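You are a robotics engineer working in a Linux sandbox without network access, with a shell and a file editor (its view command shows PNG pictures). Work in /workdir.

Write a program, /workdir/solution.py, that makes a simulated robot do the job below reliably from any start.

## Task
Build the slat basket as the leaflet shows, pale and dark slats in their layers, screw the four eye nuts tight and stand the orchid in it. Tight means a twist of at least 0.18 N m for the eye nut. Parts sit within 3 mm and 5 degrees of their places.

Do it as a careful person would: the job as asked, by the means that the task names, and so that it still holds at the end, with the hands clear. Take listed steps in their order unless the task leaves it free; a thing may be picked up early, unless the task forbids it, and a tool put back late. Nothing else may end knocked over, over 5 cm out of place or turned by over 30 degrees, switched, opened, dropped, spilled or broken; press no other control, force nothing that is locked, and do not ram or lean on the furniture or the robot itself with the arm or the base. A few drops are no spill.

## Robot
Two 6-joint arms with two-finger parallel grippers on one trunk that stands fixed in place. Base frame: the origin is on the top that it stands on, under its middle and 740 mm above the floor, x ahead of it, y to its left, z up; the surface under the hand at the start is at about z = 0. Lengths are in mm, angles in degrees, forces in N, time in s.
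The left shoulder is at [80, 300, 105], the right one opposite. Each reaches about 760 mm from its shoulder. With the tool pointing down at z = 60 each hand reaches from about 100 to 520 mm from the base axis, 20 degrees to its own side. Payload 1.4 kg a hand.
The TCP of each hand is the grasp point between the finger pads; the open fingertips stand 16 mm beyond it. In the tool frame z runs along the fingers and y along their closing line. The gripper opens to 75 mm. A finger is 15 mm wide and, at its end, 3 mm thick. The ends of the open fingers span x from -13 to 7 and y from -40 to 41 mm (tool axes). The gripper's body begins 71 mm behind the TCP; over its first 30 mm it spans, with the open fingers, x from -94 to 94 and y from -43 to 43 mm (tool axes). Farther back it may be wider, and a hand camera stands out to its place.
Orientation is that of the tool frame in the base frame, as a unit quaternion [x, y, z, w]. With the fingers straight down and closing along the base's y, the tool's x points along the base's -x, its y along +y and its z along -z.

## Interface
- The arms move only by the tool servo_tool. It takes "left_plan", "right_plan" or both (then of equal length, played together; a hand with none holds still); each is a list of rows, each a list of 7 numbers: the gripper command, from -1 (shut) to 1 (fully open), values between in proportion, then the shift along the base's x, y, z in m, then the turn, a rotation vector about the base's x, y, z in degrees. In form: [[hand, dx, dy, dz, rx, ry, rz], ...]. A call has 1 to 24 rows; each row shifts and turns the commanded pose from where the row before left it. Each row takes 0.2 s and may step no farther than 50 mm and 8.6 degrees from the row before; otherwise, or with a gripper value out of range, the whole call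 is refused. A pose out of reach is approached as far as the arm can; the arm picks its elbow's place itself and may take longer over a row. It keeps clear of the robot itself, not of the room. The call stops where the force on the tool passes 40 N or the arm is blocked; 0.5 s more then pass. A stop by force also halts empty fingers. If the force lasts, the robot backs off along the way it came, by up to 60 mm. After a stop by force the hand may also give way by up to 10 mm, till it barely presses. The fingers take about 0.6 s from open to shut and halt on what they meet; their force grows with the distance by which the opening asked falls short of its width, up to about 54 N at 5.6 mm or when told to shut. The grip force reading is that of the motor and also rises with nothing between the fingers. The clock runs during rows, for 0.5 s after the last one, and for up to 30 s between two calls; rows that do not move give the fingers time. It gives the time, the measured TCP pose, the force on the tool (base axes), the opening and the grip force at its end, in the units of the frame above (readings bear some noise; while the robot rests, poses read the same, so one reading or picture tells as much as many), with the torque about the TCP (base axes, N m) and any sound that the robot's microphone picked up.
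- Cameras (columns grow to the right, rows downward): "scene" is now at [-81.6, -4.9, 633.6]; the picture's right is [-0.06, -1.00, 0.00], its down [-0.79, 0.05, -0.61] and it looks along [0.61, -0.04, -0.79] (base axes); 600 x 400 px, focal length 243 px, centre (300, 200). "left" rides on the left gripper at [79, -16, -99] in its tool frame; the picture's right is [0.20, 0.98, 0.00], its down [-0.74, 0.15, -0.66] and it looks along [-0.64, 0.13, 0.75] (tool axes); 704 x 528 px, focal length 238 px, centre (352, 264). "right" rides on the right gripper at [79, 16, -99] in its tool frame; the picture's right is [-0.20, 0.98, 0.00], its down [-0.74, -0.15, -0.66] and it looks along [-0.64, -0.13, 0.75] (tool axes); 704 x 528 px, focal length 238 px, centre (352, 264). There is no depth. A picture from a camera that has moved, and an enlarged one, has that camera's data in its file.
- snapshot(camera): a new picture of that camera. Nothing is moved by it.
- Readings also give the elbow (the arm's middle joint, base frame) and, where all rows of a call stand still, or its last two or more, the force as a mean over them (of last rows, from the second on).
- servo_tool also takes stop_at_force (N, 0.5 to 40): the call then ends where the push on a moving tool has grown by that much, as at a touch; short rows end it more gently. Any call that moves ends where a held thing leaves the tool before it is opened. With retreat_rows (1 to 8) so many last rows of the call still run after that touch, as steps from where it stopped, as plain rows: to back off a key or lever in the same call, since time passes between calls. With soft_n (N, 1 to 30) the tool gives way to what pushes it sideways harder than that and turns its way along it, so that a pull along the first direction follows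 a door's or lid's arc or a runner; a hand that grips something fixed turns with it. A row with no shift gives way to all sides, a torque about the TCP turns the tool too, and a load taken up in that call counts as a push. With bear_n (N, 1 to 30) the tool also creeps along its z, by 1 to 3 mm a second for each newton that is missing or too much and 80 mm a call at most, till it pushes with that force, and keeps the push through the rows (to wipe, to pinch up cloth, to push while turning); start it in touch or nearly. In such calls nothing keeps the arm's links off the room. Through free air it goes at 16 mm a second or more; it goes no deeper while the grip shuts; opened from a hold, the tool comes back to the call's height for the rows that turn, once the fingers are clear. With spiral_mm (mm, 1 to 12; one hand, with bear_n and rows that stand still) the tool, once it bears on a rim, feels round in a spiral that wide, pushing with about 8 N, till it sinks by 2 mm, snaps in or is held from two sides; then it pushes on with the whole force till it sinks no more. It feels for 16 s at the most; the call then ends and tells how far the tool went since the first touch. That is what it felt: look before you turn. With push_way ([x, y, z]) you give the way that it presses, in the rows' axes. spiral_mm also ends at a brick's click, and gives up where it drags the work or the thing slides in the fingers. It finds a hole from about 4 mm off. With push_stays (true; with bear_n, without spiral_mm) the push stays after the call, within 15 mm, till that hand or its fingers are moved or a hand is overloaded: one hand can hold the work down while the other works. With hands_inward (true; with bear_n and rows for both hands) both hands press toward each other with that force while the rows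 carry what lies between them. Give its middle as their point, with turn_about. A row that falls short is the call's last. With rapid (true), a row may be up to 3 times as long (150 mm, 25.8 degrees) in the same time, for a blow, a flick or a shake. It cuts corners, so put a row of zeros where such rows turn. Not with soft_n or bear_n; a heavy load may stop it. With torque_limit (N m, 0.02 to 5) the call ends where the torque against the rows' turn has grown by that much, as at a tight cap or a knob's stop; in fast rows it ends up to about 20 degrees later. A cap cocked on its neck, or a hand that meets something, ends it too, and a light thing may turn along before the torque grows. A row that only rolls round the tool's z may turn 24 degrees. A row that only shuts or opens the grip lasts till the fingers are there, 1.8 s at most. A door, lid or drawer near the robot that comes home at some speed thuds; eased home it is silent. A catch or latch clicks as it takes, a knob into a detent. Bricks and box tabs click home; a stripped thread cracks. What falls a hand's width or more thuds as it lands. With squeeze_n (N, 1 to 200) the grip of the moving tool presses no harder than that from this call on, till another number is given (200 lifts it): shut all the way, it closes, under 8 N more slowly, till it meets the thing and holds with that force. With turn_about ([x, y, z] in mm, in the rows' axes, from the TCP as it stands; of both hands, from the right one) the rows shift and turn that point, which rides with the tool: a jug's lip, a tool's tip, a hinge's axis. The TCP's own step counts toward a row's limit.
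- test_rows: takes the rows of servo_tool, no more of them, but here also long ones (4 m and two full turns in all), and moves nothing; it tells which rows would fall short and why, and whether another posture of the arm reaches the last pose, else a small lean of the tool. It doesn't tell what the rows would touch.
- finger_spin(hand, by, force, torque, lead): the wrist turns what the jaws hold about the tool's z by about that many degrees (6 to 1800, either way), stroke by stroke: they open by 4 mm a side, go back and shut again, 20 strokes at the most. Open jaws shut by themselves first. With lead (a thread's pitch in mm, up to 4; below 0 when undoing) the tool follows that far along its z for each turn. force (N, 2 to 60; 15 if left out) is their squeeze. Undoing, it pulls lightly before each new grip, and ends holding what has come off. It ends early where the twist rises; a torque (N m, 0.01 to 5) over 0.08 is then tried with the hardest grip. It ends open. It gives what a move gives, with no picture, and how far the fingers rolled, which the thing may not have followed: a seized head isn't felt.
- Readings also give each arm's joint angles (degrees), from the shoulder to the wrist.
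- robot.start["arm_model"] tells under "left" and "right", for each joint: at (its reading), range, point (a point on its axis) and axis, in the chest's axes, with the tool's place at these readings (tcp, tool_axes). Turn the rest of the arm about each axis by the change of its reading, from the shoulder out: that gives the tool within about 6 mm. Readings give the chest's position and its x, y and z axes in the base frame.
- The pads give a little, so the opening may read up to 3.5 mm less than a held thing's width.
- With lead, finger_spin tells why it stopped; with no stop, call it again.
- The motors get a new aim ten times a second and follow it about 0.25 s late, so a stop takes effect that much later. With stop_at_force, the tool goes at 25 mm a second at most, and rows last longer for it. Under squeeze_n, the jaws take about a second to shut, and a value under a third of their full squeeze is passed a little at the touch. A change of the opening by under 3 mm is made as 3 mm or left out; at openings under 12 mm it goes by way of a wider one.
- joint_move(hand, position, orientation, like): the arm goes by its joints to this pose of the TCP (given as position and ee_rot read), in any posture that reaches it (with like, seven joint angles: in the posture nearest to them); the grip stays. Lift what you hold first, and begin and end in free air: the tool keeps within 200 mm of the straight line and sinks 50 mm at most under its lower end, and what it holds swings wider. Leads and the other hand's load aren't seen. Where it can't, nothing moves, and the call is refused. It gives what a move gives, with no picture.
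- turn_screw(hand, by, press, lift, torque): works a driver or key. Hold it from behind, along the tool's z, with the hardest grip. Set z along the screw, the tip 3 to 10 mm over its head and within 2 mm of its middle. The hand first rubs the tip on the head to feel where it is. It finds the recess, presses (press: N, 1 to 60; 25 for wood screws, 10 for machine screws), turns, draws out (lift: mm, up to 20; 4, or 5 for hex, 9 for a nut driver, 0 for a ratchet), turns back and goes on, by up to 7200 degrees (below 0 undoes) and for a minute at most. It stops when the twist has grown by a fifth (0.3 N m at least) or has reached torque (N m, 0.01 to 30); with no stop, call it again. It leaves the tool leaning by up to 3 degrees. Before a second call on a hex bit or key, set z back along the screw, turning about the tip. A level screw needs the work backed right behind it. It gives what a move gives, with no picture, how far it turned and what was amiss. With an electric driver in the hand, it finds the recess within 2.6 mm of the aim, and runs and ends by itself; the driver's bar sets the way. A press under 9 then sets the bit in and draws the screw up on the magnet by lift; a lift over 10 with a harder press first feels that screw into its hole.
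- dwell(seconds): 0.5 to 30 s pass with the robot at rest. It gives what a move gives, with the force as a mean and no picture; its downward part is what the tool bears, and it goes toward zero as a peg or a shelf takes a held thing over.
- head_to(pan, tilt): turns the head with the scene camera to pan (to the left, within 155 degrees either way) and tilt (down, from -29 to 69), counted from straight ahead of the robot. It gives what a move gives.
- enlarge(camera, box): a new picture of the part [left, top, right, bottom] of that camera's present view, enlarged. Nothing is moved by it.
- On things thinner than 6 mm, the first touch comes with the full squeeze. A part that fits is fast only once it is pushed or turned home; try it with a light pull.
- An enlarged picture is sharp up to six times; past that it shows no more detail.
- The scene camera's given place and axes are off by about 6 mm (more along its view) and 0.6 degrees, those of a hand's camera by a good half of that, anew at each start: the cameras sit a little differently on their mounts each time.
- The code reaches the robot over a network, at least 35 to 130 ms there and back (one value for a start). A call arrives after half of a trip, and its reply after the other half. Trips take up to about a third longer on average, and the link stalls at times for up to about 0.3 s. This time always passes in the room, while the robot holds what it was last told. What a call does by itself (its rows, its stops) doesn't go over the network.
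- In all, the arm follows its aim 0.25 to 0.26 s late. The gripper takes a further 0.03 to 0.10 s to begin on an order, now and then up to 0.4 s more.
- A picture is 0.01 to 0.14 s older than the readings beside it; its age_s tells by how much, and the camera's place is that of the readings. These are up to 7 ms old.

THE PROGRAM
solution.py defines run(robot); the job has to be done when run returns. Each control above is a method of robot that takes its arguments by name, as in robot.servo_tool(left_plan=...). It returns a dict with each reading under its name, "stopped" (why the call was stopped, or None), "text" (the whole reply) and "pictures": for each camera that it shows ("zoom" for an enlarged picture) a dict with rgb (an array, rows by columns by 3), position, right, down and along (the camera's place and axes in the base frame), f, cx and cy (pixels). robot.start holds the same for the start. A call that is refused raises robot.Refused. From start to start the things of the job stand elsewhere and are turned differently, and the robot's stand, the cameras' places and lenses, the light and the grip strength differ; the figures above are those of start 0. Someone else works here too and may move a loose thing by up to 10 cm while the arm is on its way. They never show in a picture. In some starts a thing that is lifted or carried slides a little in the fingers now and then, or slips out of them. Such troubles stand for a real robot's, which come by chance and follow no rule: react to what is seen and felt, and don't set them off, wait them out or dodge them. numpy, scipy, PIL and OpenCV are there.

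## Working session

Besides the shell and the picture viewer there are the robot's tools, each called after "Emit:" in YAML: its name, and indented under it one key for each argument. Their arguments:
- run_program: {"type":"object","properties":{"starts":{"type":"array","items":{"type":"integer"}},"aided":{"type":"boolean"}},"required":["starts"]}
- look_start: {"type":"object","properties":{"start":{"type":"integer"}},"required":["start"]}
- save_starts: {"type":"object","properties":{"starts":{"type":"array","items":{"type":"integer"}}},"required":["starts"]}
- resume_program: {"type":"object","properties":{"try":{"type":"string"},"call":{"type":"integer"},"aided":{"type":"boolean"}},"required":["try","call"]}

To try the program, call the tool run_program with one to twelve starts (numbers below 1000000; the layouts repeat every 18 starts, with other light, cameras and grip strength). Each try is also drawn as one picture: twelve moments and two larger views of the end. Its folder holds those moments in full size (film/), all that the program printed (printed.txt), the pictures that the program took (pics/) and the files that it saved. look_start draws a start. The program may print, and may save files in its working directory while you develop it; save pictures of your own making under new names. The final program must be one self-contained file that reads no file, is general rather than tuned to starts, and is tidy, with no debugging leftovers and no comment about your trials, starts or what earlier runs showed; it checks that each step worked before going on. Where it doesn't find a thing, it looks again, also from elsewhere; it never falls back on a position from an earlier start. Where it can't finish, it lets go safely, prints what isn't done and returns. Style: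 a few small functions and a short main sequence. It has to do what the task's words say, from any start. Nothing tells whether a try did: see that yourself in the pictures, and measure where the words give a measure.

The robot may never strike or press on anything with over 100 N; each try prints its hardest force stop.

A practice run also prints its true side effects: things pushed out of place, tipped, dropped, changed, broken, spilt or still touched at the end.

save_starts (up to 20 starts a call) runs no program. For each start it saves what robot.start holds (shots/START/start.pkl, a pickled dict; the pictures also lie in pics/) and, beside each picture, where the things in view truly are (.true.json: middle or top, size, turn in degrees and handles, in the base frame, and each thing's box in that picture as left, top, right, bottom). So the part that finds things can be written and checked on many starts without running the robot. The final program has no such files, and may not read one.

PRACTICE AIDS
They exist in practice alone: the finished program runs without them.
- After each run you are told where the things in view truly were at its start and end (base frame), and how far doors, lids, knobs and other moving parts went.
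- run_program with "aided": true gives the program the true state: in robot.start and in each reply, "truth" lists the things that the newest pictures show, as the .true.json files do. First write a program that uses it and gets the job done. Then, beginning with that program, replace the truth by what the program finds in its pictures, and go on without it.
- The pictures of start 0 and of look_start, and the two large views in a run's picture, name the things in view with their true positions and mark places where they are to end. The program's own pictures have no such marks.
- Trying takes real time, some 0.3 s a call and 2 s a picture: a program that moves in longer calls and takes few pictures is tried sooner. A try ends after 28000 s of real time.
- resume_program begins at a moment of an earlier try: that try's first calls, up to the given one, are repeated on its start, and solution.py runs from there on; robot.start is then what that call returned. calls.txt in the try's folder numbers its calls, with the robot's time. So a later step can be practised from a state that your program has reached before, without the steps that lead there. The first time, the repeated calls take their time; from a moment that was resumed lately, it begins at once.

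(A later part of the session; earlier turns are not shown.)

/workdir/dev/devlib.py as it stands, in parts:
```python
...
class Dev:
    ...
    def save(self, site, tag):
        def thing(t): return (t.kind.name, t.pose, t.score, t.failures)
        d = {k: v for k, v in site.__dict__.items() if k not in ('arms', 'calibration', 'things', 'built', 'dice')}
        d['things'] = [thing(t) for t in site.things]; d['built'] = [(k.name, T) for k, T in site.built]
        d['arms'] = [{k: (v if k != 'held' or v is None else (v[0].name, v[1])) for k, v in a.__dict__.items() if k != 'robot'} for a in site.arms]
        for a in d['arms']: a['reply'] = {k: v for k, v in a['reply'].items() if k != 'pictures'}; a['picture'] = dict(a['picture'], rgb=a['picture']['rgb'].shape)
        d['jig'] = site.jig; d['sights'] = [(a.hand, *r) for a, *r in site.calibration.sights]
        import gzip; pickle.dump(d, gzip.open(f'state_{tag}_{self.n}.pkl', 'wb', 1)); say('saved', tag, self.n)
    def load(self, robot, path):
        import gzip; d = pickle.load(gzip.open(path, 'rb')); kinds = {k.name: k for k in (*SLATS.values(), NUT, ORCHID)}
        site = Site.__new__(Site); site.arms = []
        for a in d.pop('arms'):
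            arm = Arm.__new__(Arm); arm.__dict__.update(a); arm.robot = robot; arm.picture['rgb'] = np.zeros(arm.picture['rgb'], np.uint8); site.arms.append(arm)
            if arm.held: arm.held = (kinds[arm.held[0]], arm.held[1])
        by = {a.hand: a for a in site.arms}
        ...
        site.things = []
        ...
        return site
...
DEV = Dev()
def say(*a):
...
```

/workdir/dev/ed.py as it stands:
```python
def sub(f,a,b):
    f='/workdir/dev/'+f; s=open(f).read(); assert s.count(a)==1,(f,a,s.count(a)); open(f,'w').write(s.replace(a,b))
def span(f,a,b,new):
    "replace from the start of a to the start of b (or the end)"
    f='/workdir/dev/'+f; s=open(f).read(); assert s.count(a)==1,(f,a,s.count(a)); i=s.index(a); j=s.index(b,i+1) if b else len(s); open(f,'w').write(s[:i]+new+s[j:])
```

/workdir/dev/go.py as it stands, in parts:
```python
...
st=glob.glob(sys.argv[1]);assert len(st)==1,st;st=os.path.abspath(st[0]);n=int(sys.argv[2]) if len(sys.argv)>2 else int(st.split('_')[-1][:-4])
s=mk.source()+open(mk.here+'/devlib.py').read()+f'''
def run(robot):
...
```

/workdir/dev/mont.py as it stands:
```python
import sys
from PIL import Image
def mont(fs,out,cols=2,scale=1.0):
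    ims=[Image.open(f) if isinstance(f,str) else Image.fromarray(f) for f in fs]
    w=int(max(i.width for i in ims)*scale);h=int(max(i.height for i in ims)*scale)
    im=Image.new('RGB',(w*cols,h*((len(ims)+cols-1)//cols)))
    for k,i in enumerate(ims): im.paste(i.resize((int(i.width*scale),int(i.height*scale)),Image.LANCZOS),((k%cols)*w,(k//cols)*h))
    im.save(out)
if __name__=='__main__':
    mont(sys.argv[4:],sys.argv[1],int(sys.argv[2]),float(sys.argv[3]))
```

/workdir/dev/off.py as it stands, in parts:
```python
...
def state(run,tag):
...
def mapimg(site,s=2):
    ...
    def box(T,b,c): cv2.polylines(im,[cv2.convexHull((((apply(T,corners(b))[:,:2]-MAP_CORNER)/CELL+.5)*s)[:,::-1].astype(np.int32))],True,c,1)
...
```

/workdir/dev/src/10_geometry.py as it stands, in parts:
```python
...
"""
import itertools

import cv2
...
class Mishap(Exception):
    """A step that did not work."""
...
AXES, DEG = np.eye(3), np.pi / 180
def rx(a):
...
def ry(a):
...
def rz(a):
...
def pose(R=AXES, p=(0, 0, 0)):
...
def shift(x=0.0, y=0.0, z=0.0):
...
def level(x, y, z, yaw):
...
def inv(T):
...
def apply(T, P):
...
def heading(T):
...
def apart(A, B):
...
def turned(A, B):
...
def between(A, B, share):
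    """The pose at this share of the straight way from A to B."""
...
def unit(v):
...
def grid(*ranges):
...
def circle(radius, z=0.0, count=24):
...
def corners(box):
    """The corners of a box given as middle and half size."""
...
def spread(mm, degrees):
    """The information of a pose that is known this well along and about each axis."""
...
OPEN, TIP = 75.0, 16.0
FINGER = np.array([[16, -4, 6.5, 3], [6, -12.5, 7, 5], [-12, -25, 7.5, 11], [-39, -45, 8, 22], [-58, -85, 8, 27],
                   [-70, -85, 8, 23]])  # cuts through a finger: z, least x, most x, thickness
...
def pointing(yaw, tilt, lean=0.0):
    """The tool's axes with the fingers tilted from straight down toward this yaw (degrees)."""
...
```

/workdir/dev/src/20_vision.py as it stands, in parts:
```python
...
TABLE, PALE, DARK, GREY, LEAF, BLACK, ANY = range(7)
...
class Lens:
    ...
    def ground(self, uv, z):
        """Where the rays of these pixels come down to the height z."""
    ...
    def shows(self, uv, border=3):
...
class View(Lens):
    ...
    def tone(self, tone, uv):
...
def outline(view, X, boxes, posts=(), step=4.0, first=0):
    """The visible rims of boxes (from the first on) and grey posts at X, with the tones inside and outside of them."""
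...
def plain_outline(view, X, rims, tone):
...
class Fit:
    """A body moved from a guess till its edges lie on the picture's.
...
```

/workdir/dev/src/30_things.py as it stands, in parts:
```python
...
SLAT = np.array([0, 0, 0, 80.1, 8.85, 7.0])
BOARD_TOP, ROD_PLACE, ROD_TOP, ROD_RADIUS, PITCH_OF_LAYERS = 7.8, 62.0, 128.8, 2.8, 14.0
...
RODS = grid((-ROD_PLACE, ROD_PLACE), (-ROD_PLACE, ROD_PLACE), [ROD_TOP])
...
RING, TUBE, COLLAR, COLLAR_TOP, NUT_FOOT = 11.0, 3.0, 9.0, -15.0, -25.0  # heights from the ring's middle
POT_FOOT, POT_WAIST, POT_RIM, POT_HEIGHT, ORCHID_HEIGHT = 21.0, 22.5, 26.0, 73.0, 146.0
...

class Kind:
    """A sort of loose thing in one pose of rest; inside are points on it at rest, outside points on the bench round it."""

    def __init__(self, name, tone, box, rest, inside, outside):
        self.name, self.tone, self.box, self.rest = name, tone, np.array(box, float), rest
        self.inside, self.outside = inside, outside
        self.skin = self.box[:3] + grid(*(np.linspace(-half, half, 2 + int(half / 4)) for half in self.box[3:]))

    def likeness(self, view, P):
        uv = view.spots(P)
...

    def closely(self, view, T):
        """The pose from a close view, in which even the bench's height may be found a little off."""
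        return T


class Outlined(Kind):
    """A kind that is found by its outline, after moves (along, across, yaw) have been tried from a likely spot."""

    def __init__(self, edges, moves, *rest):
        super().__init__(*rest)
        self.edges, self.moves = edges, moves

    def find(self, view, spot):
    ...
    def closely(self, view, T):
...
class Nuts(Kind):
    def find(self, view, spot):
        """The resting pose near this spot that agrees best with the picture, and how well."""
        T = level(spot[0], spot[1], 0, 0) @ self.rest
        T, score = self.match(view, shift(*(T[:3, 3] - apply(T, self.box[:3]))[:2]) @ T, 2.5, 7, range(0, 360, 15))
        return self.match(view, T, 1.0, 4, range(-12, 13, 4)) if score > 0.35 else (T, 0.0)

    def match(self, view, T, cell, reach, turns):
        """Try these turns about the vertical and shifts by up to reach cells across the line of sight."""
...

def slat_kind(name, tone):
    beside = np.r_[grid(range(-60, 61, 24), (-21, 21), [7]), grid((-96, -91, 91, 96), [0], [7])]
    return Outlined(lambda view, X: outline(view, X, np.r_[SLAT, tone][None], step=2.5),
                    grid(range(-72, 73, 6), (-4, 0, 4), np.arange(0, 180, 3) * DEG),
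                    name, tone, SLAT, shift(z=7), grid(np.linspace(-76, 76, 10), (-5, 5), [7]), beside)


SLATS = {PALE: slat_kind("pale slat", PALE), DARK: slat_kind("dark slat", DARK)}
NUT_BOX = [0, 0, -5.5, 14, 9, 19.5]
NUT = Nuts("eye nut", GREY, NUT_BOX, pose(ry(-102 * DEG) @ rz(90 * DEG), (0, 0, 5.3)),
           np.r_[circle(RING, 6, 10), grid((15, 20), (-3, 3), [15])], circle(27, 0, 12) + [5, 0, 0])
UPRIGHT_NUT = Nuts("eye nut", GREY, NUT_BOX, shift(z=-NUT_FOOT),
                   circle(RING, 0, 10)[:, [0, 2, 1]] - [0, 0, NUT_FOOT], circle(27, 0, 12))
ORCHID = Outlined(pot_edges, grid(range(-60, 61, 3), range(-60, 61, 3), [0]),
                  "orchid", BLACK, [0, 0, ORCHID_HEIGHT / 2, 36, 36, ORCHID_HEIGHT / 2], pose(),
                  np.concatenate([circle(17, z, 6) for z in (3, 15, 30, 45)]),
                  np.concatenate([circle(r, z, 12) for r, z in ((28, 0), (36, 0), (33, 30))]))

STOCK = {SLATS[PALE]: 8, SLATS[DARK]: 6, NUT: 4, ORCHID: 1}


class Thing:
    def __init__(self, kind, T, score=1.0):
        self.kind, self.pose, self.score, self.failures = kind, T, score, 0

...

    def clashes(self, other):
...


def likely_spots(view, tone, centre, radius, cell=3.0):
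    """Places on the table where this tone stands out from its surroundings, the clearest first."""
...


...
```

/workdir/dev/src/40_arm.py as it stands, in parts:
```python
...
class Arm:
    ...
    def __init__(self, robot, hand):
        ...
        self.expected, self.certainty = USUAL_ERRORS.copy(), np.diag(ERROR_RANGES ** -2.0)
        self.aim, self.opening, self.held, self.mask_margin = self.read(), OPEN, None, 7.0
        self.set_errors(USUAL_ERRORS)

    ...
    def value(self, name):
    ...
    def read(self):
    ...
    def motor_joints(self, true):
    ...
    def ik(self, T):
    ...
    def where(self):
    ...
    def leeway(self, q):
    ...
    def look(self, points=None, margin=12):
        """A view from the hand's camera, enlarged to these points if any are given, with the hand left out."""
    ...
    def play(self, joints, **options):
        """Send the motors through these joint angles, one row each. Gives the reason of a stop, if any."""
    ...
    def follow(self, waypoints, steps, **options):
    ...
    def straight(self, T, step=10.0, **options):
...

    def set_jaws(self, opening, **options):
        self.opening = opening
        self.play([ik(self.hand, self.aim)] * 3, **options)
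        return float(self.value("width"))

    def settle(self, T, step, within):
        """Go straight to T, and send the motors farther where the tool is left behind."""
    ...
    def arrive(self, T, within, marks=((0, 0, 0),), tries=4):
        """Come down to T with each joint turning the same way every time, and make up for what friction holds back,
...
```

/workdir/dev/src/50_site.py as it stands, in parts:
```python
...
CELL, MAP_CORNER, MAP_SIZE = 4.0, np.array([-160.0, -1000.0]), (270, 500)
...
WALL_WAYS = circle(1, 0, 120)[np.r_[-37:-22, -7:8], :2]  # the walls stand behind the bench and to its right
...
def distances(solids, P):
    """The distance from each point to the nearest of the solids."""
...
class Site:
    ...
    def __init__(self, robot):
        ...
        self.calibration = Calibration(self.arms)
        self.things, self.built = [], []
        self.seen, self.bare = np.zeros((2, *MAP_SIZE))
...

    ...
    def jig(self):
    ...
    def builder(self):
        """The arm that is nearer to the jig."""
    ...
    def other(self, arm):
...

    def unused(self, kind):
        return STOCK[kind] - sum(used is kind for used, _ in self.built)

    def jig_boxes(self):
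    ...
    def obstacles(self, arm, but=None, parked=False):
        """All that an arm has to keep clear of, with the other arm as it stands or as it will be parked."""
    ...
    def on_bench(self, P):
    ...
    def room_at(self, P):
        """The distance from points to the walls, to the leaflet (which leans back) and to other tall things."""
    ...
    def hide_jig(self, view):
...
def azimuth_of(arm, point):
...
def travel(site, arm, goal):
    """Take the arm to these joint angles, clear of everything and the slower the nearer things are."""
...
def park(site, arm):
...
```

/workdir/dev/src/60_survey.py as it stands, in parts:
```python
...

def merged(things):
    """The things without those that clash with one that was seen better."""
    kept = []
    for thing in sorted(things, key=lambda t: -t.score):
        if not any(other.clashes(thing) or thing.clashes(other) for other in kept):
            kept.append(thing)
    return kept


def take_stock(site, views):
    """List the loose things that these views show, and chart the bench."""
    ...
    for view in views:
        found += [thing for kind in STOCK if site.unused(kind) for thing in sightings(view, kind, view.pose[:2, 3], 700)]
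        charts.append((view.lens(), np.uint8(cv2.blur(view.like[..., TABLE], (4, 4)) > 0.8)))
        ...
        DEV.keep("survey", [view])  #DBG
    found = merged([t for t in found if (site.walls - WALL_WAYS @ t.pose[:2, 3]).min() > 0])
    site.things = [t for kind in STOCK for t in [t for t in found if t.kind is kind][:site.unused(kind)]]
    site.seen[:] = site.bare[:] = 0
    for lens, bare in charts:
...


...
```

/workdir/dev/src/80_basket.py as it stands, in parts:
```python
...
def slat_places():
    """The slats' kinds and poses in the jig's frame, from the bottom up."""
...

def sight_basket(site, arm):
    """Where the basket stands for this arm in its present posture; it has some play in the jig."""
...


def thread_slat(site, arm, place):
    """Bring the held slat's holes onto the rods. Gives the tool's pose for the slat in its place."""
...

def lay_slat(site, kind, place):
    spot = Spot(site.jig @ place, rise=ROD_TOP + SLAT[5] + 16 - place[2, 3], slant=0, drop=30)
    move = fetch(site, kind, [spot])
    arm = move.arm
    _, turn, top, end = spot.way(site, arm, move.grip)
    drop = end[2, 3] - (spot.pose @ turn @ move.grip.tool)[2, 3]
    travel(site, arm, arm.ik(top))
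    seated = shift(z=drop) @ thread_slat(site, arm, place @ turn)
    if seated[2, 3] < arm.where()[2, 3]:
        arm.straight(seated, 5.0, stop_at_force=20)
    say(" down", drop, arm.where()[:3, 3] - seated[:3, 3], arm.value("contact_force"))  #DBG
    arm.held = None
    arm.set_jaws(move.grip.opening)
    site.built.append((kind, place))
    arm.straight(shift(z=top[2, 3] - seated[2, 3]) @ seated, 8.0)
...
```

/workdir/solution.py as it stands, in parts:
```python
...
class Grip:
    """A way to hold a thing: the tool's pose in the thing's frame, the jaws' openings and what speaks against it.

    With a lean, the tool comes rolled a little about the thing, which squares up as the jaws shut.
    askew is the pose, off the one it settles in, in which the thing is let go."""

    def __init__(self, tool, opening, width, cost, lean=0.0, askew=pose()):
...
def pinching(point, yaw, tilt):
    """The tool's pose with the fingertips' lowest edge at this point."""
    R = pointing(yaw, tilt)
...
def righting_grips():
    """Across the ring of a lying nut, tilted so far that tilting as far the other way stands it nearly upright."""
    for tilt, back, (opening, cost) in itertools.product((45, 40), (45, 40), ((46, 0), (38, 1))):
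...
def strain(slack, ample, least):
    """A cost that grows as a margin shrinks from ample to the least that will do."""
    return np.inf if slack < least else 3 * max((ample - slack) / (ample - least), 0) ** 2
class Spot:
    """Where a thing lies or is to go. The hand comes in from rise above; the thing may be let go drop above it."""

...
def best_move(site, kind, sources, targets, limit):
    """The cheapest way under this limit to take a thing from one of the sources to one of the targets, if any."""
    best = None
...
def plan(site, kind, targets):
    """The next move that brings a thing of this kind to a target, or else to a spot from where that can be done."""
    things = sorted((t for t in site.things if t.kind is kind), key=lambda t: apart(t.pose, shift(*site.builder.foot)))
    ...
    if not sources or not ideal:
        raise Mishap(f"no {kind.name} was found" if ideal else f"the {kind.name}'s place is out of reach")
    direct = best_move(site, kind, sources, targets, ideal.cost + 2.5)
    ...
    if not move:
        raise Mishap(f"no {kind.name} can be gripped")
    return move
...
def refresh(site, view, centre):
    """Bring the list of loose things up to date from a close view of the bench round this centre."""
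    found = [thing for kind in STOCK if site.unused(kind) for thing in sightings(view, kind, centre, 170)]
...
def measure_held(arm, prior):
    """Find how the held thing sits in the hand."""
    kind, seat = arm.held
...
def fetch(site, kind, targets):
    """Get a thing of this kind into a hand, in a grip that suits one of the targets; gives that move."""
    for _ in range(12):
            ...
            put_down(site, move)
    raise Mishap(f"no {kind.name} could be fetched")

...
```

```bash
cd /workdir/dev && cat > e.py <<'E'
from ed import *
f='src/30_things.py'
sub(f,'''class Kind:
    """A sort of loose thing in one pose of rest; inside are points on it at rest, outside points on the bench round it."""

    def __init__(self, name, tone, box, rest, inside, outside):
        self.name, self.tone, self.box, self.rest = name, tone, np.array(box, float), rest
        self.inside, self.outside = inside, outside
''','''def collar_edges(view, X):
    """The upper rim of a nut's collar, but for the part behind the ring."""
    out = circle(1, 0, 60)
    out = out[out[:, :2] @ unit(inv(X)[:2, 3]) > -0.5]
    return plain_outline(view, X, np.stack([COLLAR * out + [0, 0, COLLAR_TOP], np.cross(AXES[2], out), out], 1), GREY)


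class Kind:
    """A sort of loose thing in one pose of rest; inside are points on it at rest, outside points on the bench round it."""

    def __init__(self, name, tone, edges, box, rest, inside, outside):
        self.name, self.tone, self.edges, self.box, self.rest = name, tone, edges, np.array(box, float), rest
        self.inside, self.outside = inside, outside
''')
sub(f,'''    def __init__(self, edges, moves, *rest):
        super().__init__(*rest)
        self.edges, self.moves = edges, moves
''','''    def __init__(self, moves, *rest):
        super().__init__(*rest)
        self.moves = moves
''')
sub(f,'''        T = level(spot[0], spot[1], 0, 0) @ self.rest
        T, score = self.match(view, shift(*(T[:3, 3] - apply(T, self.box[:3]))[:2]) @ T, 2.5, 7, range(0, 360, 15))
''','''        middle = apply(self.rest, self.box[:3])
        T = shift(*view.ground(view.spots(spot), middle[2]) - middle) @ self.rest
        T, score = self.match(view, T, 2.5, 7, range(0, 360, 15))
''')
span(f,'def slat_kind','class Thing','''def slat_kind(name, tone):
    beside = np.r_[grid(range(-60, 61, 24), (-21, 21), [7]), grid((-96, -91, 91, 96), [0], [7])]
    return Outlined(grid(range(-72, 73, 6), (-4, 0, 4), np.arange(0, 180, 3) * DEG),
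                    name, tone, lambda view, X: outline(view, X, np.r_[SLAT, tone][None], step=2.5),
                    SLAT, shift(z=7), grid(np.linspace(-76, 76, 10), (-5, 5), [7]), beside)


SLATS = {PALE: slat_kind("pale slat", PALE), DARK: slat_kind("dark slat", DARK)}
NUT_BOX = [0, 0, -5.5, 14, 9, 19.5]
NUT = Nuts("eye nut", GREY, collar_edges, NUT_BOX, pose(ry(-102 * DEG) @ rz(90 * DEG), (0, 0, 5.3)),
           np.r_[circle(RING, 6, 10), grid((15, 20), (-3, 3), [15])], circle(27, 0, 12) + [5, 0, 0])
UPRIGHT_NUT = Nuts("eye nut", GREY, collar_edges, NUT_BOX, shift(z=-NUT_FOOT),
                   circle(RING, 0, 10)[:, [0, 2, 1]] - [0, 0, NUT_FOOT], circle(27, 0, 12))
ORCHID = Outlined(grid(range(-60, 61, 3), range(-60, 61, 3), [0]),
                  "orchid", BLACK, pot_edges, [0, 0, ORCHID_HEIGHT / 2, 36, 36, ORCHID_HEIGHT / 2], pose(),
                  np.concatenate([circle(17, z, 6) for z in (3, 15, 30, 45)]),
                  np.concatenate([circle(r, z, 12) for r, z in ((28, 0), (36, 0), (33, 30))]))

STOCK = {"pale slat": 8, "dark slat": 6, "eye nut": 4, "orchid": 1}
AS_SUPPLIED = (*SLATS.values(), NUT, ORCHID)
KINDS = (*AS_SUPPLIED, UPRIGHT_NUT)


''')
sub(f,'''def likely_spots(''','''def merged(things):
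    """The things without those that clash with one that was seen better."""
    kept = []
    for thing in sorted(things, key=lambda t: -t.score):
        if not any(other.clashes(thing) or thing.clashes(other) for other in kept):
            kept.append(thing)
    return kept


def likely_spots(''')
f='src/50_site.py'
sub(f,'''    def unused(self, kind):
        return STOCK[kind] - sum(used is kind for used, _ in self.built)
''','''    def unused(self, name):
        return STOCK[name] - sum(kind.name == name for kind, _ in self.built)

    def sightings(self, view, kinds, centre, radius):
        return [thing for kind in kinds if self.unused(kind.name) for thing in sightings(view, kind, centre, radius)]

    def list_things(self, found):
        """Keep of each sort as many as there should be, the best seen."""
        found = merged([t for t in found if (self.walls - WALL_WAYS @ t.pose[:2, 3]).min() > 0])
        self.things = [t for name in STOCK for t in [t for t in found if t.kind.name == name][:self.unused(name)]]
''')
f='src/60_survey.py'
span(f,'def merged','def take_stock','')
sub(f,'''[thing for kind in STOCK if site.unused(kind) for thing in sightings(view, kind, view.pose[:2, 3], 700)]''','site.sightings(view, AS_SUPPLIED, view.pose[:2, 3], 700)')
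span(f,'    found = merged([t for t','    site.seen[:]','    site.list_things(found)\n')
f='src/40_arm.py'
sub(f,'''self.aim, self.opening, self.held, self.mask_margin = self.read(), OPEN, None, 7.0''','''self.aim, self.opening, self.mask_margin = self.read(), OPEN, 7.0
        self.held = None  # the kind of the thing in the hand, and its pose there''')

f='devlib.py'
sub(f,"def thing(t): return (t.kind.name,","nm = lambda k: 'upright' if k is UPRIGHT_NUT else k.name\n        def thing(t): return (nm(t.kind),")
sub(f,"[(k.name, T) for k, T in site.built]","[(nm(k), T) for k, T in site.built]")
sub(f,"(v[0].name, v[1])","(nm(v[0]), v[1])")
sub(f,"if k not in ('arms', 'calibration', 'things', 'built', 'dice')","if k not in ('arms', 'calibration', 'things', 'built', 'dice', 'move')")
sub(f,"NUT, ORCHID)}\n","NUT, ORCHID)}; kinds['upright'] = UPRIGHT_NUT\n")
E
python3 e.py
cat > src/70_handling.py <<'E'


# ---------------------------------------------------------------- grips and where to use them

class Grip:
    """A way to hold a thing: the tool's pose in the thing's frame, the jaws' openings and what speaks against it.

    With a lean, the tool comes rolled a little about the thing, which squares up as the jaws shut.
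    askew is the pose, off the one it settles in, in which the thing is let go.
    turns are those about the thing's z that leave it looking the same."""

    def __init__(self, tool, opening, width, cost, lean=0.0, askew=pose(), turns=(0, 180)):
        self.tool, self.opening, self.width, self.cost, self.askew = tool, opening, width, cost, askew
        self.coming = shift(z=abs(lean) * DEG * opening / 2) @ pose(rx(lean * DEG)) @ tool
        self.turns = [level(0, 0, 0, turn * DEG) for turn in turns]


def pinching(point, yaw, tilt):
    """The tool's pose with the fingertips' lowest edge at this point."""
    R = pointing(yaw, tilt)
    return pose(R, point - R @ [FINGER[0, 2 if tilt > 0 else 1], 0, TIP])


def slat_grips():
    for along, tilt, lean, (height, opening, cost) in itertools.product(
            (0, -20, 20, -40, 40, -58, 58, -72, 76), (0, 8, 14, 20, 26, 32, 40), (0, -7, 7, -14, 14),
            ((-3.5, 36, 0), (-3.5, 28, 0.7), (2.5, 28, 3.5))):
        cost += (along / 40) ** 2 + abs(tilt - 20) / 15 + abs(lean) / 4
        yield Grip(pinching((along, 0, height), 0, tilt), opening, 17.2, cost, lean)


def righting_grips():
    """Across the ring of a lying nut, tilted so far that tilting as far the other way stands it nearly upright."""
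    for tilt, back, way, (opening, cost) in itertools.product((45, 40), (45, 40), (1, -1), ((46, 0), (38, 1))):
        tool = inv(NUT.rest) @ level(0, 0, 0, (way < 0) * np.pi) @ pinching((way, 0, 1.0), 0, way * tilt)
        side, left_over = np.sign(tool[1, 2]), (102 - tilt - back) * DEG
        rim = shift(0, side * COLLAR, NUT_FOOT)
        yield Grip(tool, opening, 27.0, cost + (90 - tilt - back) / 4, askew=rim @ pose(rx(-side * left_over)) @ inv(rim))


def lying_nut_grips():
    """Across the ring, or from the ring's top to the collar's foot."""
    ways = [(yaw + half, 0, 27.0, abs(yaw) / 30) for yaw in (0, -30, 30) for half in (0, 180)]
    for (yaw, middle, width, cost), tilt, (room, more) in itertools.product(
            ways + [(90, 6, 39.0, 3), (-90, 6, 39.0, 3)], (10, 25, 40, 46), ((19, 0), (11, 1))):
        tool = inv(NUT.rest) @ level(middle, 0, 0, yaw * DEG) @ pinching((tilt / 8 - 5, 0, 1.0), 0, tilt)
        yield Grip(tool, width + room, width, cost + more + tilt / 40)


def upright_nut_grips():
    """By the faces of the ring; a quarter turn on, the same grip takes the ring by its edges."""
    for tilt in (20, 24, 28, 32, 35):
        yield Grip(pinching((-2, 0, -6), 0, tilt), 22, 5.4, abs(tilt - 26) / 8)


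def pot_grips():
    for tilt, yaw in itertools.product((56, 50, 44), [0]):
        yield Grip(pose(pointing(0, tilt), (-7, 0, 62)), OPEN, 46, (56 - tilt) / 6, turns=range(0, 360, 8))


def cheapest_first(grips):
    return sorted(grips, key=lambda grip: grip.cost)


GRIPS = {**dict.fromkeys(SLATS.values(), cheapest_first(slat_grips())), NUT: cheapest_first(righting_grips()),
         UPRIGHT_NUT: cheapest_first(upright_nut_grips()), ORCHID: cheapest_first(pot_grips())}
RELAY_GRIPS = {**GRIPS, NUT: cheapest_first(lying_nut_grips())}


def strain(slack, ample, least):
    """A cost that grows as a margin shrinks from ample to the least that will do."""
    return np.inf if slack < least else 3 * max((ample - slack) / (ample - least), 0) ** 2


class Way:
    """How the hand comes to a spot: the thing's turn there, and the tool's poses at the way's top and at its end."""

    def __init__(self, cost=np.inf, turn=None, top=None, end=None):
        self.cost, self.turn, self.top, self.end = cost, turn, top, end


class Spot:
    """Where a thing lies or is to go. The hand comes in from rise above; the thing may be let go drop above it."""

    def __init__(self, kind, T, thing=None, rise=None, slant=None, drop=0, cost=0.0):
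        self.kind, self.pose, self.thing, self.drop, self.cost = kind, T, thing, drop, cost
        self.rise = rise or (40.0 if kind.tone in SLATS else 60.0)
        self.slant = (6.0 if kind is ORCHID else 0.6) if slant is None else slant
        self.known, self.solids = {}, {}

    def clearance(self, site, arm, T, opening):
        if arm not in self.solids:
            self.solids[arm] = site.obstacles(arm, self.thing, parked=True)
        return site.clearance(arm, arm.ik(T), opening, self.solids[arm])

    def ways(self, site, arm, grip):
        for turn in grip.turns:
            T = self.pose @ turn @ (grip.coming if self.thing else grip.askew @ grip.tool)
            top = shift(*self.rise * unit(AXES[2] - self.slant * T[:3, 2])) @ T
            q = arm.ik(T)
            cost = self.cost + strain(min(arm.leeway(q), arm.leeway(arm.ik(top))), 14, 2) + 0.1 * q[5] ** 2
            for drop in range(0, self.drop + 1, 5) if cost < np.inf else ():
                gap = self.clearance(site, arm, shift(z=drop) @ T, grip.opening)
                yield Way(cost + drop / 10 + strain(gap, 8, 1.5), turn, top, shift(z=drop) @ T)

    def way(self, site, arm, grip):
        """The best way in with this grip."""
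        if (arm, grip) not in self.known:
            self.known[arm, grip] = min(self.ways(site, arm, grip), key=lambda way: way.cost, default=Way())
        return self.known[arm, grip]


class Move:
    """A thing's passage in one grip from a source to a target, and the hand's ways to these."""

    def __init__(self, site, arm, grip, source, target):
        self.arm, self.grip, self.source, self.target = arm, grip, source, target
        self.take, self.give = source.way(site, arm, grip), target.way(site, arm, grip)
        self.cost = grip.cost + self.take.cost + self.give.cost


def best_move(site, grips, sources, targets, limit):
    """The cheapest way under this limit to take a thing from one of the sources to one of the targets, if any."""
    best = None
    for grip, arm, source, target in itertools.product(grips, site.arms, sources, targets):
        cost = grip.cost
        if cost >= limit:
            break
        for spot in (source, target) if len(sources) < len(targets) else (target, source):
            near = cost + spot.cost < limit and np.linalg.norm(spot.pose[:2, 3] - arm.foot[:2]) < 720
            cost += spot.way(site, arm, grip).cost if near else np.inf
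        if cost < limit:
            best, limit = Move(site, arm, grip, source, target), cost - 0.3
    return best


def free_spots(site, kind, yaws):
    """Clear places on the bench for a thing, those first that the builder reaches best."""
    arm, solids, spots = site.builder, site.obstacles(site.builder, parked=True), []
    for azimuth, radius, yaw in grid(range(-90, 91, 8), range(220, 441, 30), yaws):
        T = level(*arm.foot[:2], 0, azimuth * DEG) @ level(radius, 0, 0, yaw * DEG) @ kind.rest
        skin = apply(T, kind.skin[::len(kind.skin) // 60 + 1])
        gap = min(distances(solids, skin).min(), site.room_at(skin).min() - 40)
        if gap > 14 and skin[:, 0].min() > 70 and site.on_bench(skin):
            spots.append(Spot(kind, T, cost=abs(radius - 320) / 100 + abs(yaw) / 60 + strain(gap, 35, 14) / 2))
    return sorted(spots, key=lambda spot: spot.cost)


def onward(spot):
    """A free spot as it will be with its thing on it."""
    return Spot(spot.kind, spot.pose, Thing(spot.kind, spot.pose))


def relay(site, kind, sources, targets, limit):
    """A move to a spot from where a target can be reached under the limit, or else to a handier spot."""
    first = None
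    for yaws in ((0, -30, 30, -60, 60), (-100, 100, -140, 140, 180)):
        spots = free_spots(site, kind, yaws)
        for _ in range(12):
            move = best_move(site, RELAY_GRIPS[kind], sources, spots, 14)
            if not move:
                break
            if best_move(site, GRIPS[kind], [onward(move.target)], targets, limit):
                return move
            first = first or move
            spots.remove(move.target)
    return best_move(site, GRIPS[kind], sources, targets, 16) or first


def plan(site, kind, targets):
    """The next move that brings a thing of this kind to a target, or else to a spot from where that can be done."""
    things = sorted((t for t in site.things if t.kind is kind), key=lambda t: apart(t.pose, shift(*site.builder.foot)))
    sources = [Spot(kind, t.pose, t, cost=k / 10 + 1.5 * t.failures) for k, t in enumerate(things)]
    ideal = min((grip.cost + target.way(site, arm, grip).cost
                 for grip in GRIPS[kind][:400] for arm in site.arms for target in targets[:8]), default=np.inf)
    if not sources or ideal == np.inf:
        raise Mishap(f"the {kind.name}'s place is out of reach" if sources else f"no {kind.name} was found")
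    move = best_move(site, GRIPS[kind], sources, targets, ideal + 3) or relay(site, kind, sources, targets, ideal + 2.7)
    if not move:
        raise Mishap(f"no {kind.name} can be gripped")
    return move


# ---------------------------------------------------------------- picking up and putting down

def refresh(site, view, centre):
    """Bring the list of loose things up to date from a close view of the bench round this centre."""
    site.hide_jig(view)
    found = site.sightings(view, KINDS, centre, 170)
    say("  seen", [(t.kind.name[:4] + "^" * (t.kind is UPRIGHT_NUT), t.pose[:2, 3].round().tolist(), round(float(t.score), 2)) for t in found])  #DBG
    found, kept = merged(found), []
    for old in site.things:
        uv = view.spots(apply(old.pose @ inv(old.kind.rest), old.kind.inside))
        same = [t for t in found if t.kind.name == old.kind.name and apart(t.pose, old.pose) < 22]
        for thing in same:
            thing.failures, thing.score = old.failures, max(thing.score, old.score)
        if not same and np.mean(view.shows(uv) * (view.tone(TABLE, uv) > 0.6)) < 0.6:
            kept.append(old)
    site.list_things(found + kept)


def confirm(site, move):
    """Look at the thing from just above. Gives the move for what was seen, if it still holds."""
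    arm, old = move.arm, move.source.thing
    park(site, site.other(arm))
    if arm.opening < OPEN:
        arm.set_jaws(OPEN)
    travel(site, arm, arm.ik(move.take.top))
    view = arm.look()
    refresh(site, view, old.pose[:2, 3])
    for thing in site.things:
        if thing is not old and thing.kind is old.kind and apart(thing.pose, old.pose) < 22:
            move = Move(site, arm, move.grip, Spot(thing.kind, thing.kind.closely(view, thing.pose), thing), move.target)
            say(" confirm", thing.score, move.source.pose[:3, 3] - old.pose[:3, 3], move.source.pose[2, 3], move.take.cost)  #DBG
            top, here = move.take.top, arm.where()
            return move if move.cost < np.inf and apart(top, here) < 25 and turned(top, here) < 25 * DEG else None
    old.failures += 1
    return None


def measure_held(arm):
    """Find how the held thing sits in the hand."""
    kind, seat = arm.held
    T, prior = arm.where(), spread([4, 0.5, 2.5], [1, 2, 1])
    fit = Fit(arm.look(apply(T @ seat, corners(kind.box)), 25), T @ seat, kind.edges, prior, (16, 12, 8, 5, 3))
    say(" held", round(fit.share, 2), fit.count, twist(inv(T @ seat) @ fit.pose) / [1, 1, 1, DEG, DEG, DEG])  #DBG
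    if fit.share > 0.4:
        arm.held = kind, inv(T) @ fit.pose


def pick_up(site, move):
    """Take the thing and lift it. Tells whether it is in the hand."""
    arm, grip, thing, top, T = move.arm, move.grip, move.source.thing, move.take.top, move.take.end
    arm.set_jaws(grip.opening)
    arm.arrive(between(top, T, 0.55), 1.5, tries=3)
    arm.settle(T, 4.0, 1.8)
    off = arm.where()[:3, 3] - T[:3, 3]
    width = arm.set_jaws(0.0) if np.linalg.norm(off) < 4 else 0.0
    say(" pick", arm.hand, off, width)  #DBG
    if abs(width - grip.width) > 2.5:
        thing.failures += 1
        arm.set_jaws(grip.opening)
        arm.straight(top, 6.0)
        return False
    site.things.remove(thing)
    site.move, arm.held = move, (thing.kind, inv(grip.tool))
    arm.follow([arm.ik(shift(z=8) @ T), arm.ik(top)], [3, 7])
    if thing.kind is not NUT:
        measure_held(arm)
    return True


def let_go(arm, opening, away):
    arm.held = None
    arm.set_jaws(opening)
    arm.straight(away, 7.0)


def put_down(site, move, spot, way):
    """Set the held thing down on a spot of the bench."""
    arm = move.arm
    T = way.end @ move.grip.tool_inverse @ inv(arm.held[1])
    travel(site, arm, arm.ik(way.top))
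    arm.arrive(between(way.top, T, 0.6), 1.5, tries=2)
    arm.settle(T, 3.0, 1.8)
    site.things.append(Thing(spot.kind, spot.pose))
    let_go(arm, move.grip.opening, way.top)


def fetch(site, kind, targets):
    """Get a thing of this kind into a hand, in a grip that suits one of the targets; gives that move."""
    for _ in range(12):
        move = plan(site, kind, targets)
        say("move", kind.name, move.arm.hand, move.cost, move.source.pose[:2, 3], move.target.pose[:3, 3], twist(move.grip.tool)[[0, 2]], np.arccos(-move.take.end[2, 2]) / DEG, move.grip.width, move.target in targets)  #DBG
        move = confirm(site, move)
        if move and pick_up(site, move):
            if move.target in targets:
                return move
            put_down(site, move, move.target, move.give)
    raise Mishap(f"no {kind.name} could be fetched")
E
sed -i 's/move.grip.tool_inverse/inv(move.grip.tool)/' src/70_handling.py
cat > e.py <<'E'
from ed import *
f='src/80_basket.py'
span(f,'def lay_slat',None,'''def lay_slat(site, kind, place):
    spot = Spot(kind, site.jig @ place, rise=ROD_TOP + SLAT[5] + 16 - place[2, 3], slant=0, drop=30)
    move = fetch(site, kind, [spot])
    arm, way = move.arm, move.give
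    drop = way.end[2, 3] - (spot.pose @ way.turn @ move.grip.tool)[2, 3]
    travel(site, arm, arm.ik(way.top))
    seated = shift(z=drop) @ thread_slat(site, arm, place @ way.turn)
    if seated[2, 3] < arm.where()[2, 3]:
        arm.straight(seated, 5.0, stop_at_force=20)
    say(" down", drop, arm.where()[:3, 3] - seated[:3, 3], arm.value("contact_force"))  #DBG
    site.built.append((kind, place))
    let_go(arm, move.grip.opening, shift(z=way.top[2, 3] - seated[2, 3]) @ seated)
    sight_basket(site, arm)
''')
E
python3 e.py
cat > src/82_nuts.py <<'E'


# ---------------------------------------------------------------- the eye nuts

STROKE, TIGHT, PITCH = 90.0, 0.33, 1.0  # degrees a stroke; N m beyond the free-running reading; mm a turn
WIDE = 42.0  # the opening that swings clear of the ring
FEELING = np.r_[np.zeros((1, 3)), circle(1.8, 0, 6), np.zeros((1, 3)), circle(3.4, 0, 10), circle(1.8, 0, 5), circle(5, 0, 14)]


class RodTop(Spot):
    """A nut's place on top of a rod, about which the hand has to swing to and fro."""

    def __init__(self, T):
        super().__init__(UPRIGHT_NUT, shift(*T[:3, 3]) @ UPRIGHT_NUT.rest)

    def ways(self, site, arm, grip):
        for aside in (0, -10, 10, -20, 20):
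            turn = level(0, 0, 0, (azimuth_of(arm, self.pose[:3, 3]) + aside + STROKE / 2) * DEG)
            end = self.pose @ turn @ grip.tool
            swing = [self.pose @ turn @ level(0, 0, -10, -angle * DEG) @ grip.tool for angle in range(0, 101, 20)]
            cost = abs(aside) / 30 + strain(min(arm.leeway(arm.ik(T)) for T in (*swing, shift(z=20) @ end)), 14, 2)
            if cost < np.inf:
                cost += strain(min(self.clearance(site, arm, T, WIDE) for T in swing), 12, 3)
                yield Way(cost, turn, shift(z=20) @ end, end)


def stand_nut(site, top):
    """Stand a lying nut up on a spot from where it can be taken to the top of this rod."""
    ideal = min(grip.cost + top.way(site, arm, grip).cost for grip in GRIPS[UPRIGHT_NUT] for arm in site.arms)
    spots = (spot for spot in free_spots(site, UPRIGHT_NUT, (-15, 15, -40, 40))
             if best_move(site, GRIPS[UPRIGHT_NUT], [onward(spot)], [top], ideal + 1.5))
    move = fetch(site, NUT, list(itertools.islice(spots, 40)))
    put_down(site, move, move.target, move.give)


def feel_onto(site, arm, rod, turn):
    """Touch the rod's tip with the held nut here and there, till it sinks over the tip. Gives the nut's pose then."""
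    def touch(aside):
        over = shift(*apply(sight_basket(site, arm), rod) + aside) @ UPRIGHT_NUT.rest @ turn @ inv(seat)
        arm.arrive(shift(z=6) @ over, 0.6, foot, 5)
        arm.straight(shift(z=-10) @ over, 1.5)
        say("  touch", aside, apply(arm.where(), foot) - apply(over, foot), arm.value("contact_force"))  #DBG
        return apply(arm.where(), foot)[0, 2]

    seat = arm.held[1]
    foot = apply(seat, [[0, 0, NUT_FOOT]])
    on_tip = touch(apply(turn, [0, 5.5, 0]))
    for aside in FEELING:
        arm.straight(shift(z=14) @ arm.where(), 4.0)
        if 2.2 < on_tip - touch(apply(turn, aside)) < 5:
            return shift(*(arm.where() @ seat)[:3, 3]) @ turn
    arm.straight(shift(z=25) @ arm.where(), 4.0)
    raise Mishap("an eye nut would not go onto its rod")


class Wrench:
    """A hand that turns a nut clockwise by strokes. angle is the hand's within a stroke, total the nut's."""

    def __init__(self, arm, grip, start):
        self.arm, self.grip, self.start = arm, grip, start
        self.angle = self.total = 0.0
        self.quarters, self.idle = 0, []

    def tool(self, angle, press=0.0):
        return self.start @ level(0, 0, -PITCH * self.total / 360 - press, -angle * DEG) @ self.grip.tool

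    def swing(self, angle, press=0.0, **options):
        angles = np.linspace(self.angle, angle, int(abs(angle - self.angle) / 7.5) + 2)[1:]
        self.angle = angle
        joints = [self.arm.motor_joints(self.arm.ik(self.tool(each, press))) for each in angles]
        return self.arm.play(joints + joints[-1:], **options)

    def reached(self):
        """The angle that the hand has really got to."""
        return -heading(inv(self.start) @ self.arm.where() @ inv(self.grip.tool)) / DEG

    def twist(self):
        return self.arm.value("ft_torque")[2] - np.median(self.idle or [0.07])

    def stroke(self, press):
        """Turn the nut as far as the hand goes, by small steps once it resists. Tells whether it is tight."""
        begin, stop = self.angle, self.swing(STROKE, press, torque_limit=0.25)
        say("  stroke", self.quarters, begin, self.reached(), self.arm.where()[:3, 3] - self.tool(self.reached())[:3, 3], self.arm.value("contact_force"), self.arm.value("ft_torque"), float(self.arm.value("width")), stop)  #DBG
        if stop:
            self.angle = self.reached()
        elif self.twist() < 0.12:
            self.idle.append(self.arm.value("ft_torque")[2])
        while (stop or self.twist() > 0.12) and self.twist() < TIGHT and self.angle < STROKE + 10:
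            self.swing(self.angle + 5)
            say("   step", self.angle, self.reached(), self.twist(), self.arm.value("contact_force"), float(self.arm.value("width")), self.arm.reply.get("sound"))  #DBG
        self.angle = self.reached()
        self.total += self.angle - begin
        return self.twist() >= TIGHT

    def regrip(self):
        """Let go, swing a quarter turn back and take hold again, by turns on the ring's edges and on its faces."""
        self.arm.set_jaws(WIDE, rows=1)
        self.swing(self.angle - STROKE)
        self.quarters += 1
        if abs(self.arm.set_jaws(0.0, rows=1) - (5.4, 27.0)[self.quarters % 2]) > 3:
            raise Mishap("the hand lost its hold on an eye nut")

    def nut(self):
        return self.tool(self.angle) @ inv(self.grip.tool) @ level(0, 0, 0, self.quarters * np.pi / 2)


def fit_nut(site, rod):
    top = RodTop(site.jig @ shift(*rod))
    if not any(thing.kind is UPRIGHT_NUT for thing in site.things):
        stand_nut(site, top)
    move = fetch(site, UPRIGHT_NUT, [top])
    arm = move.arm
    travel(site, arm, arm.ik(move.give.top))
    wrench = Wrench(arm, move.grip, feel_onto(site, arm, rod, move.give.turn))
    arm.held = None
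    while not wrench.stroke(press=4.0 * (wrench.quarters == 0)):
        if wrench.quarters > 40:
            raise Mishap("an eye nut does not come tight")
        wrench.regrip()
    say(" tight", wrench.total, wrench.twist())  #DBG
    site.built.append((UPRIGHT_NUT, inv(site.jig) @ wrench.nut()))
    arm.aim = arm.read()
    let_go(arm, WIDE, shift(z=35) @ wrench.tool(wrench.angle))
E
cat > e.py <<'E'
from ed import *
sub('src/40_arm.py','''    def set_jaws(self, opening, **options):
        self.opening = opening
        self.play([ik(self.hand, self.aim)] * 3, **options)''','''    def set_jaws(self, opening, rows=3):
        self.opening = opening
        self.play([ik(self.hand, self.aim)] * rows)''')
sub('src/50_site.py','self.things, self.built = [], []','self.things, self.built, self.move = [], [], None')
E
python3 e.py
cat > t.py <<'E'
import sys; sys.path.insert(0,'/workdir/dev')
from off import *
site=DEV.load(None,'st/stack0_462.pkl'); L,R=site.arms
for rod in RODS:
    t=time.time();top=RodTop(site.jig@shift(*rod))
    print([[round(top.way(site,a,g).cost,1) for g in GRIPS[UPRIGHT_NUT]] for a in site.arms],time.time()-t)
    site.built.append((UPRIGHT_NUT,shift(*rod)@shift(z=17)))
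ideal = min(grip.cost + top.way(site, arm, grip).cost for grip in GRIPS[UPRIGHT_NUT] for arm in site.arms)
spots = (spot for spot in free_spots(site, UPRIGHT_NUT, (-15, 15, -40, 40)) if best_move(site, GRIPS[UPRIGHT_NUT], [onward(spot)], [top], ideal + 1.5))
spots=list(itertools.islice(spots,40));print(time.time()-t)
for k in range(4):
    t=time.time();m=plan(site,NUT,spots);print(m.cost,m.source.pose[:2,3],m.target.pose[:3,3],m.grip.width,m.target in spots,time.time()-t);site.things.remove(m.source.thing)
E
python3 t.py
```

```text
[[inf, inf, inf, inf, inf], [np.float64(0.0), 0.0, np.float64(0.2), 0.0, 0.0]] 0.37623000144958496
[[np.float64(0.9), np.float64(0.0), np.float64(3.2), 0.0, 0.0], [np.float64(0.0), 0.0, np.float64(0.5), 0.0, 0.0]] 0.5232207775115967
[[inf, inf, inf, inf, inf], [np.float64(0.3), 0.0, np.float64(1.4), 0.0, 0.0]] 0.3143577575683594
[[inf, inf, inf, inf, inf], [inf, np.float64(1.1), inf, np.float64(0.0), 0.0]] 0.1081991195678711
0.5370528697967529
2.3818803619142965 [ 411.15 -453.5 ] [ 101.98 -608.     25.  ] 27.0 True 0.30106210708618164
0.8534178144541987 [ 468.22 -331.1 ] [ 101.98 -608.     25.  ] 27.0 True 0.009815454483032227
4.371375594102077 [ 534.11 -437.68] [ 101.98 -608.      5.3 ] 39.0 False 2.450376272201538Traceback (most recent call last):
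  File "/workdir/dev/t.py", line 12, in <module>
    t=time.time();m=plan(site,NUT,spots);print(m.cost,m.source.pose[:2,3],m.target.pose[:3,3],m.grip.width,m.target in spots,time.time()-t);site.things.remove(m.source.thing)
                    ~~~~^^^^^^^^^^^^^^^^
  File "<string>", line 1422, in plan
off.Mishap: no eye nut can be gripped
```

```bash
cd /workdir/dev && cat > e.py <<'E'
from ed import *
f='src/70_handling.py'
sub(f,'''            for drop in range(0, self.drop + 1, 5) if cost < np.inf else ():
                gap = self.clearance(site, arm, shift(z=drop) @ T, grip.opening)
                yield Way(cost + drop / 10 + strain(gap, 8, 1.5), turn, top, shift(z=drop) @ T)
''','''            for drop in range(0, self.drop + 1, 5) if cost < np.inf else ():
                end = shift(z=drop) @ T
                gap = self.clearance(site, arm, end, grip.opening)
                if gap > 1.5:
                    gap = min(gap, self.clearance(site, arm, between(end, top, 0.5), grip.opening),
                              self.clearance(site, arm, top, OPEN if self.thing else grip.opening) - 3)
                    yield Way(cost + drop / 10 + strain(gap, 8, 1.5), turn, top, end)
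''')
sub(f,'''            spots.append(Spot(kind, T, cost=abs(radius - 320) / 100 + abs(yaw) / 60 + strain(gap, 35, 14) / 2))
''','''            cost = abs(radius - 320) / 100 + abs(yaw) / 60 + abs(azimuth) / 100 + strain(gap, 35, 14) / 2
            spots.append(Spot(kind, T, cost=cost))
''')
sub(f,'''def fetch(site''','''def shift_aside(site, move):
    """Carry out a move to a spot of the bench, if the thing is where it was and can be gripped."""
    move = confirm(site, move)
    if move and pick_up(site, move):
        put_down(site, move, move.target, move.give)


def fetch(site''')
span(f,'''        move = confirm(site, move)
        if move and pick_up(site, move):
            if move.target in''','    raise Mishap(f"no {kind.name} could be','''        if move.target not in targets:
            shift_aside(site, move)
        elif (move := confirm(site, move)) and pick_up(site, move):
            return move
''')
f='src/80_basket.py'
sub(f,'''def sight_basket''','''def walled_in(site, thing):
    """Whether the finished basket would keep the hands off a thing."""
    later, spot = copy.copy(site), Spot(thing.kind, thing.pose, thing)
    later.built = [*slat_places(), *((UPRIGHT_NUT, shift(*rod) @ level(0, 0, 17, a)) for rod in RODS for a in (0, np.pi / 2))]
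    later.things = []
    return not any(grip.cost + spot.way(later, arm, grip).cost < 5.5 for grip in RELAY_GRIPS[thing.kind] for arm in site.arms)


def make_room(site):
    """Move out what the basket is going to wall in."""
    for _ in range(10):
        near = [t for t in site.things if apart(t.pose, site.jig) < 300 and t.failures < 2]
        thing = next((t for t in near if walled_in(site, t)), None)
        if thing is None:
            return
        spots = (spot for spot in free_spots(site, thing.kind, range(-180, 180, 30))
                 if not walled_in(site, onward(spot).thing))
        move = best_move(site, RELAY_GRIPS[thing.kind], [Spot(thing.kind, thing.pose, thing)],
                         list(itertools.islice(spots, 300)), 14)
        say("walled in", thing.kind.name, thing.pose[:2, 3], move and (move.arm.hand, move.cost, move.target.pose[:2, 3], move.grip.width))  #DBG
        if move:
            shift_aside(site, move)
        else:
            thing.failures += 2


def sight_basket''')
sub('src/10_geometry.py','import itertools\n','import copy\nimport itertools\n')
E
python3 e.py
cat > t.py <<'E'
import sys; sys.path.insert(0,'/workdir/dev')
from off import *
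for r in ('012_start0','013_start1','013_start3','013_start11','013_start14','012_start7'):
    site=state(r,'survey'); t=time.time()
    W=[x for x in site.things if walled_in(site,x)]
    print(r,[(x.kind.name,x.pose[:2,3].round().tolist(),round(apart(x.pose,site.jig))) for x in W],time.time()-t)
    for thing in W:
        spots = (spot for spot in free_spots(site, thing.kind, range(-180, 180, 30)) if not walled_in(site, onward(spot).thing))
        spots=list(itertools.islice(spots, 300))
        move = best_move(site, RELAY_GRIPS[thing.kind], [Spot(thing.kind, thing.pose, thing)],spots, 14)
        print('   ',len(spots),move and (move.arm.hand, round(move.cost,1), round(move.take.cost,1), move.target.pose[:2, 3], move.grip.width),time.time()-t)
E
python3 t.py
```

```text
012_start0 [('eye nut', [499.0, -165.0], 143)] 0.4787282943725586Traceback (most recent call last):
  File "/workdir/dev/t.py", line 8, in <module>
    spots = (spot for spot in free_spots(site, thing.kind, range(-180, 180, 30)) if not walled_in(site, onward(spot).thing))
                              ~~~~~~~~~~^^^^^^^^^^^^^^^^^^^^^^^^^^^^^^^^^^^^^^^^
  File "<string>", line 1391, in free_spots
  File "<string>", line 1014, in on_bench
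AttributeError: 'Site' object has no attribute 'bench'
```

```bash
cd /workdir/dev && cat > t.py <<'E'
import sys; sys.path.insert(0,'/workdir/dev')
from off import *
for r in ('st/state_start0_0.pkl','013_start1','013_start3','013_start11','013_start14','st/state_start7_0.pkl'):
    site=DEV.load(None,r) if 'pkl' in r else state(r,'survey'); t=time.time()
    if not hasattr(site,'bench'): site.bench=np.ones(MAP_SIZE,bool)
    W=[x for x in site.things if walled_in(site,x)]
    print(r,[(x.kind.name,x.pose[:2,3].round().tolist(),round(apart(x.pose,site.jig))) for x in W],time.time()-t)
    for thing in W:
        if apart(thing.pose,site.jig)>300: continue
        spots = (spot for spot in free_spots(site, thing.kind, range(-180, 180, 30)) if not walled_in(site, onward(spot).thing))
        spots=list(itertools.islice(spots, 300))
        move = best_move(site, RELAY_GRIPS[thing.kind], [Spot(thing.kind, thing.pose, thing)],spots, 14)
        print('   ',len(spots),move and (move.arm.hand, round(move.cost,1), round(move.take.cost,1), move.target.pose[:2, 3], move.grip.width),time.time()-t)
E
python3 t.py
```

```text
st/state_start0_0.pkl [('eye nut', [499.0, -167.0], 144)] 0.3036818504333496
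    300 ('right', np.float64(7.3), np.float64(2.7), array([ 426.81, -262.34]), 39.0) 2.9714293479919434
013_start1 [('eye nut', [361.0, -227.0], 123), ('eye nut', [444.0, -225.0], 145)] 0.7396328449249268
    300 ('right', np.float64(6.6), np.float64(2.3), array([199.18, -25.21]), 39.0) 3.3978114128112793
    300 ('right', np.float64(3.3), np.float64(2.2), array([199.18, -25.21]), 27.0) 5.998932600021362
013_start3 [] 0.19565534591674805
013_start11 [('eye nut', [502.0, -31.0], 139)] 0.27091240882873535
    300 None 3.0242257118225098
013_start14 [('eye nut', [537.0, -184.0], 171)] 0.5563678741455078
    300 ('right', np.float64(3.3), np.float64(0.6), array([ 396.84, -309.55]), 27.0) 3.169597864151001
st/state_start7_0.pkl [] 0.21900010108947754
```

```bash
cd /workdir/dev && cat > t.py <<'E'
import sys; sys.path.insert(0,'/workdir/dev')
from off import *
ims=[]
for r in ('st/state_start0_0.pkl','013_start1','013_start11','013_start14'):
    site=DEV.load(None,r) if 'pkl' in r else state(r,'survey')
    im=mapimg(site,4);h,w=im.shape[:2]; ims.append(np.ascontiguousarray(im[230:750,650:1550]))
    for t in site.things:
        if t.kind is NUT and apart(t.pose,site.jig)<200:
            rest=t.pose@inv(NUT.rest); print(r,t.pose[:2,3],round(heading(rest)/DEG),site.room_at(t.pose[None,:3,3]),[ (round(azimuth_of(a,t.pose[:3,3])),round(apart(t.pose,shift(*a.foot)))) for a in site.arms])
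mont(ims,'/tmp/m.png',2,0.8)
E
python3 t.py
```

```text
st/state_start0_0.pkl [ 499.36 -166.6 ] -109 [40.9] [(-47, 648), (17, 471)]
013_start1 [ 360.54 -227.39] 11 [173.99] [(-61, 610), (13, 330)]
013_start1 [ 443.67 -225.11] -80 [91.43] [(-54, 653), (11, 409)]
013_start11 [502.42 -31.13] 68 [49.62] [(-37, 556), (31, 532)]
013_start14 [ 536.59 -184.16] -177 [36.76] [(-45, 683), (13, 503)]
013_start14 [483.68  27.95] -40 [81.95] [(-33, 510), (37, 546)]
```

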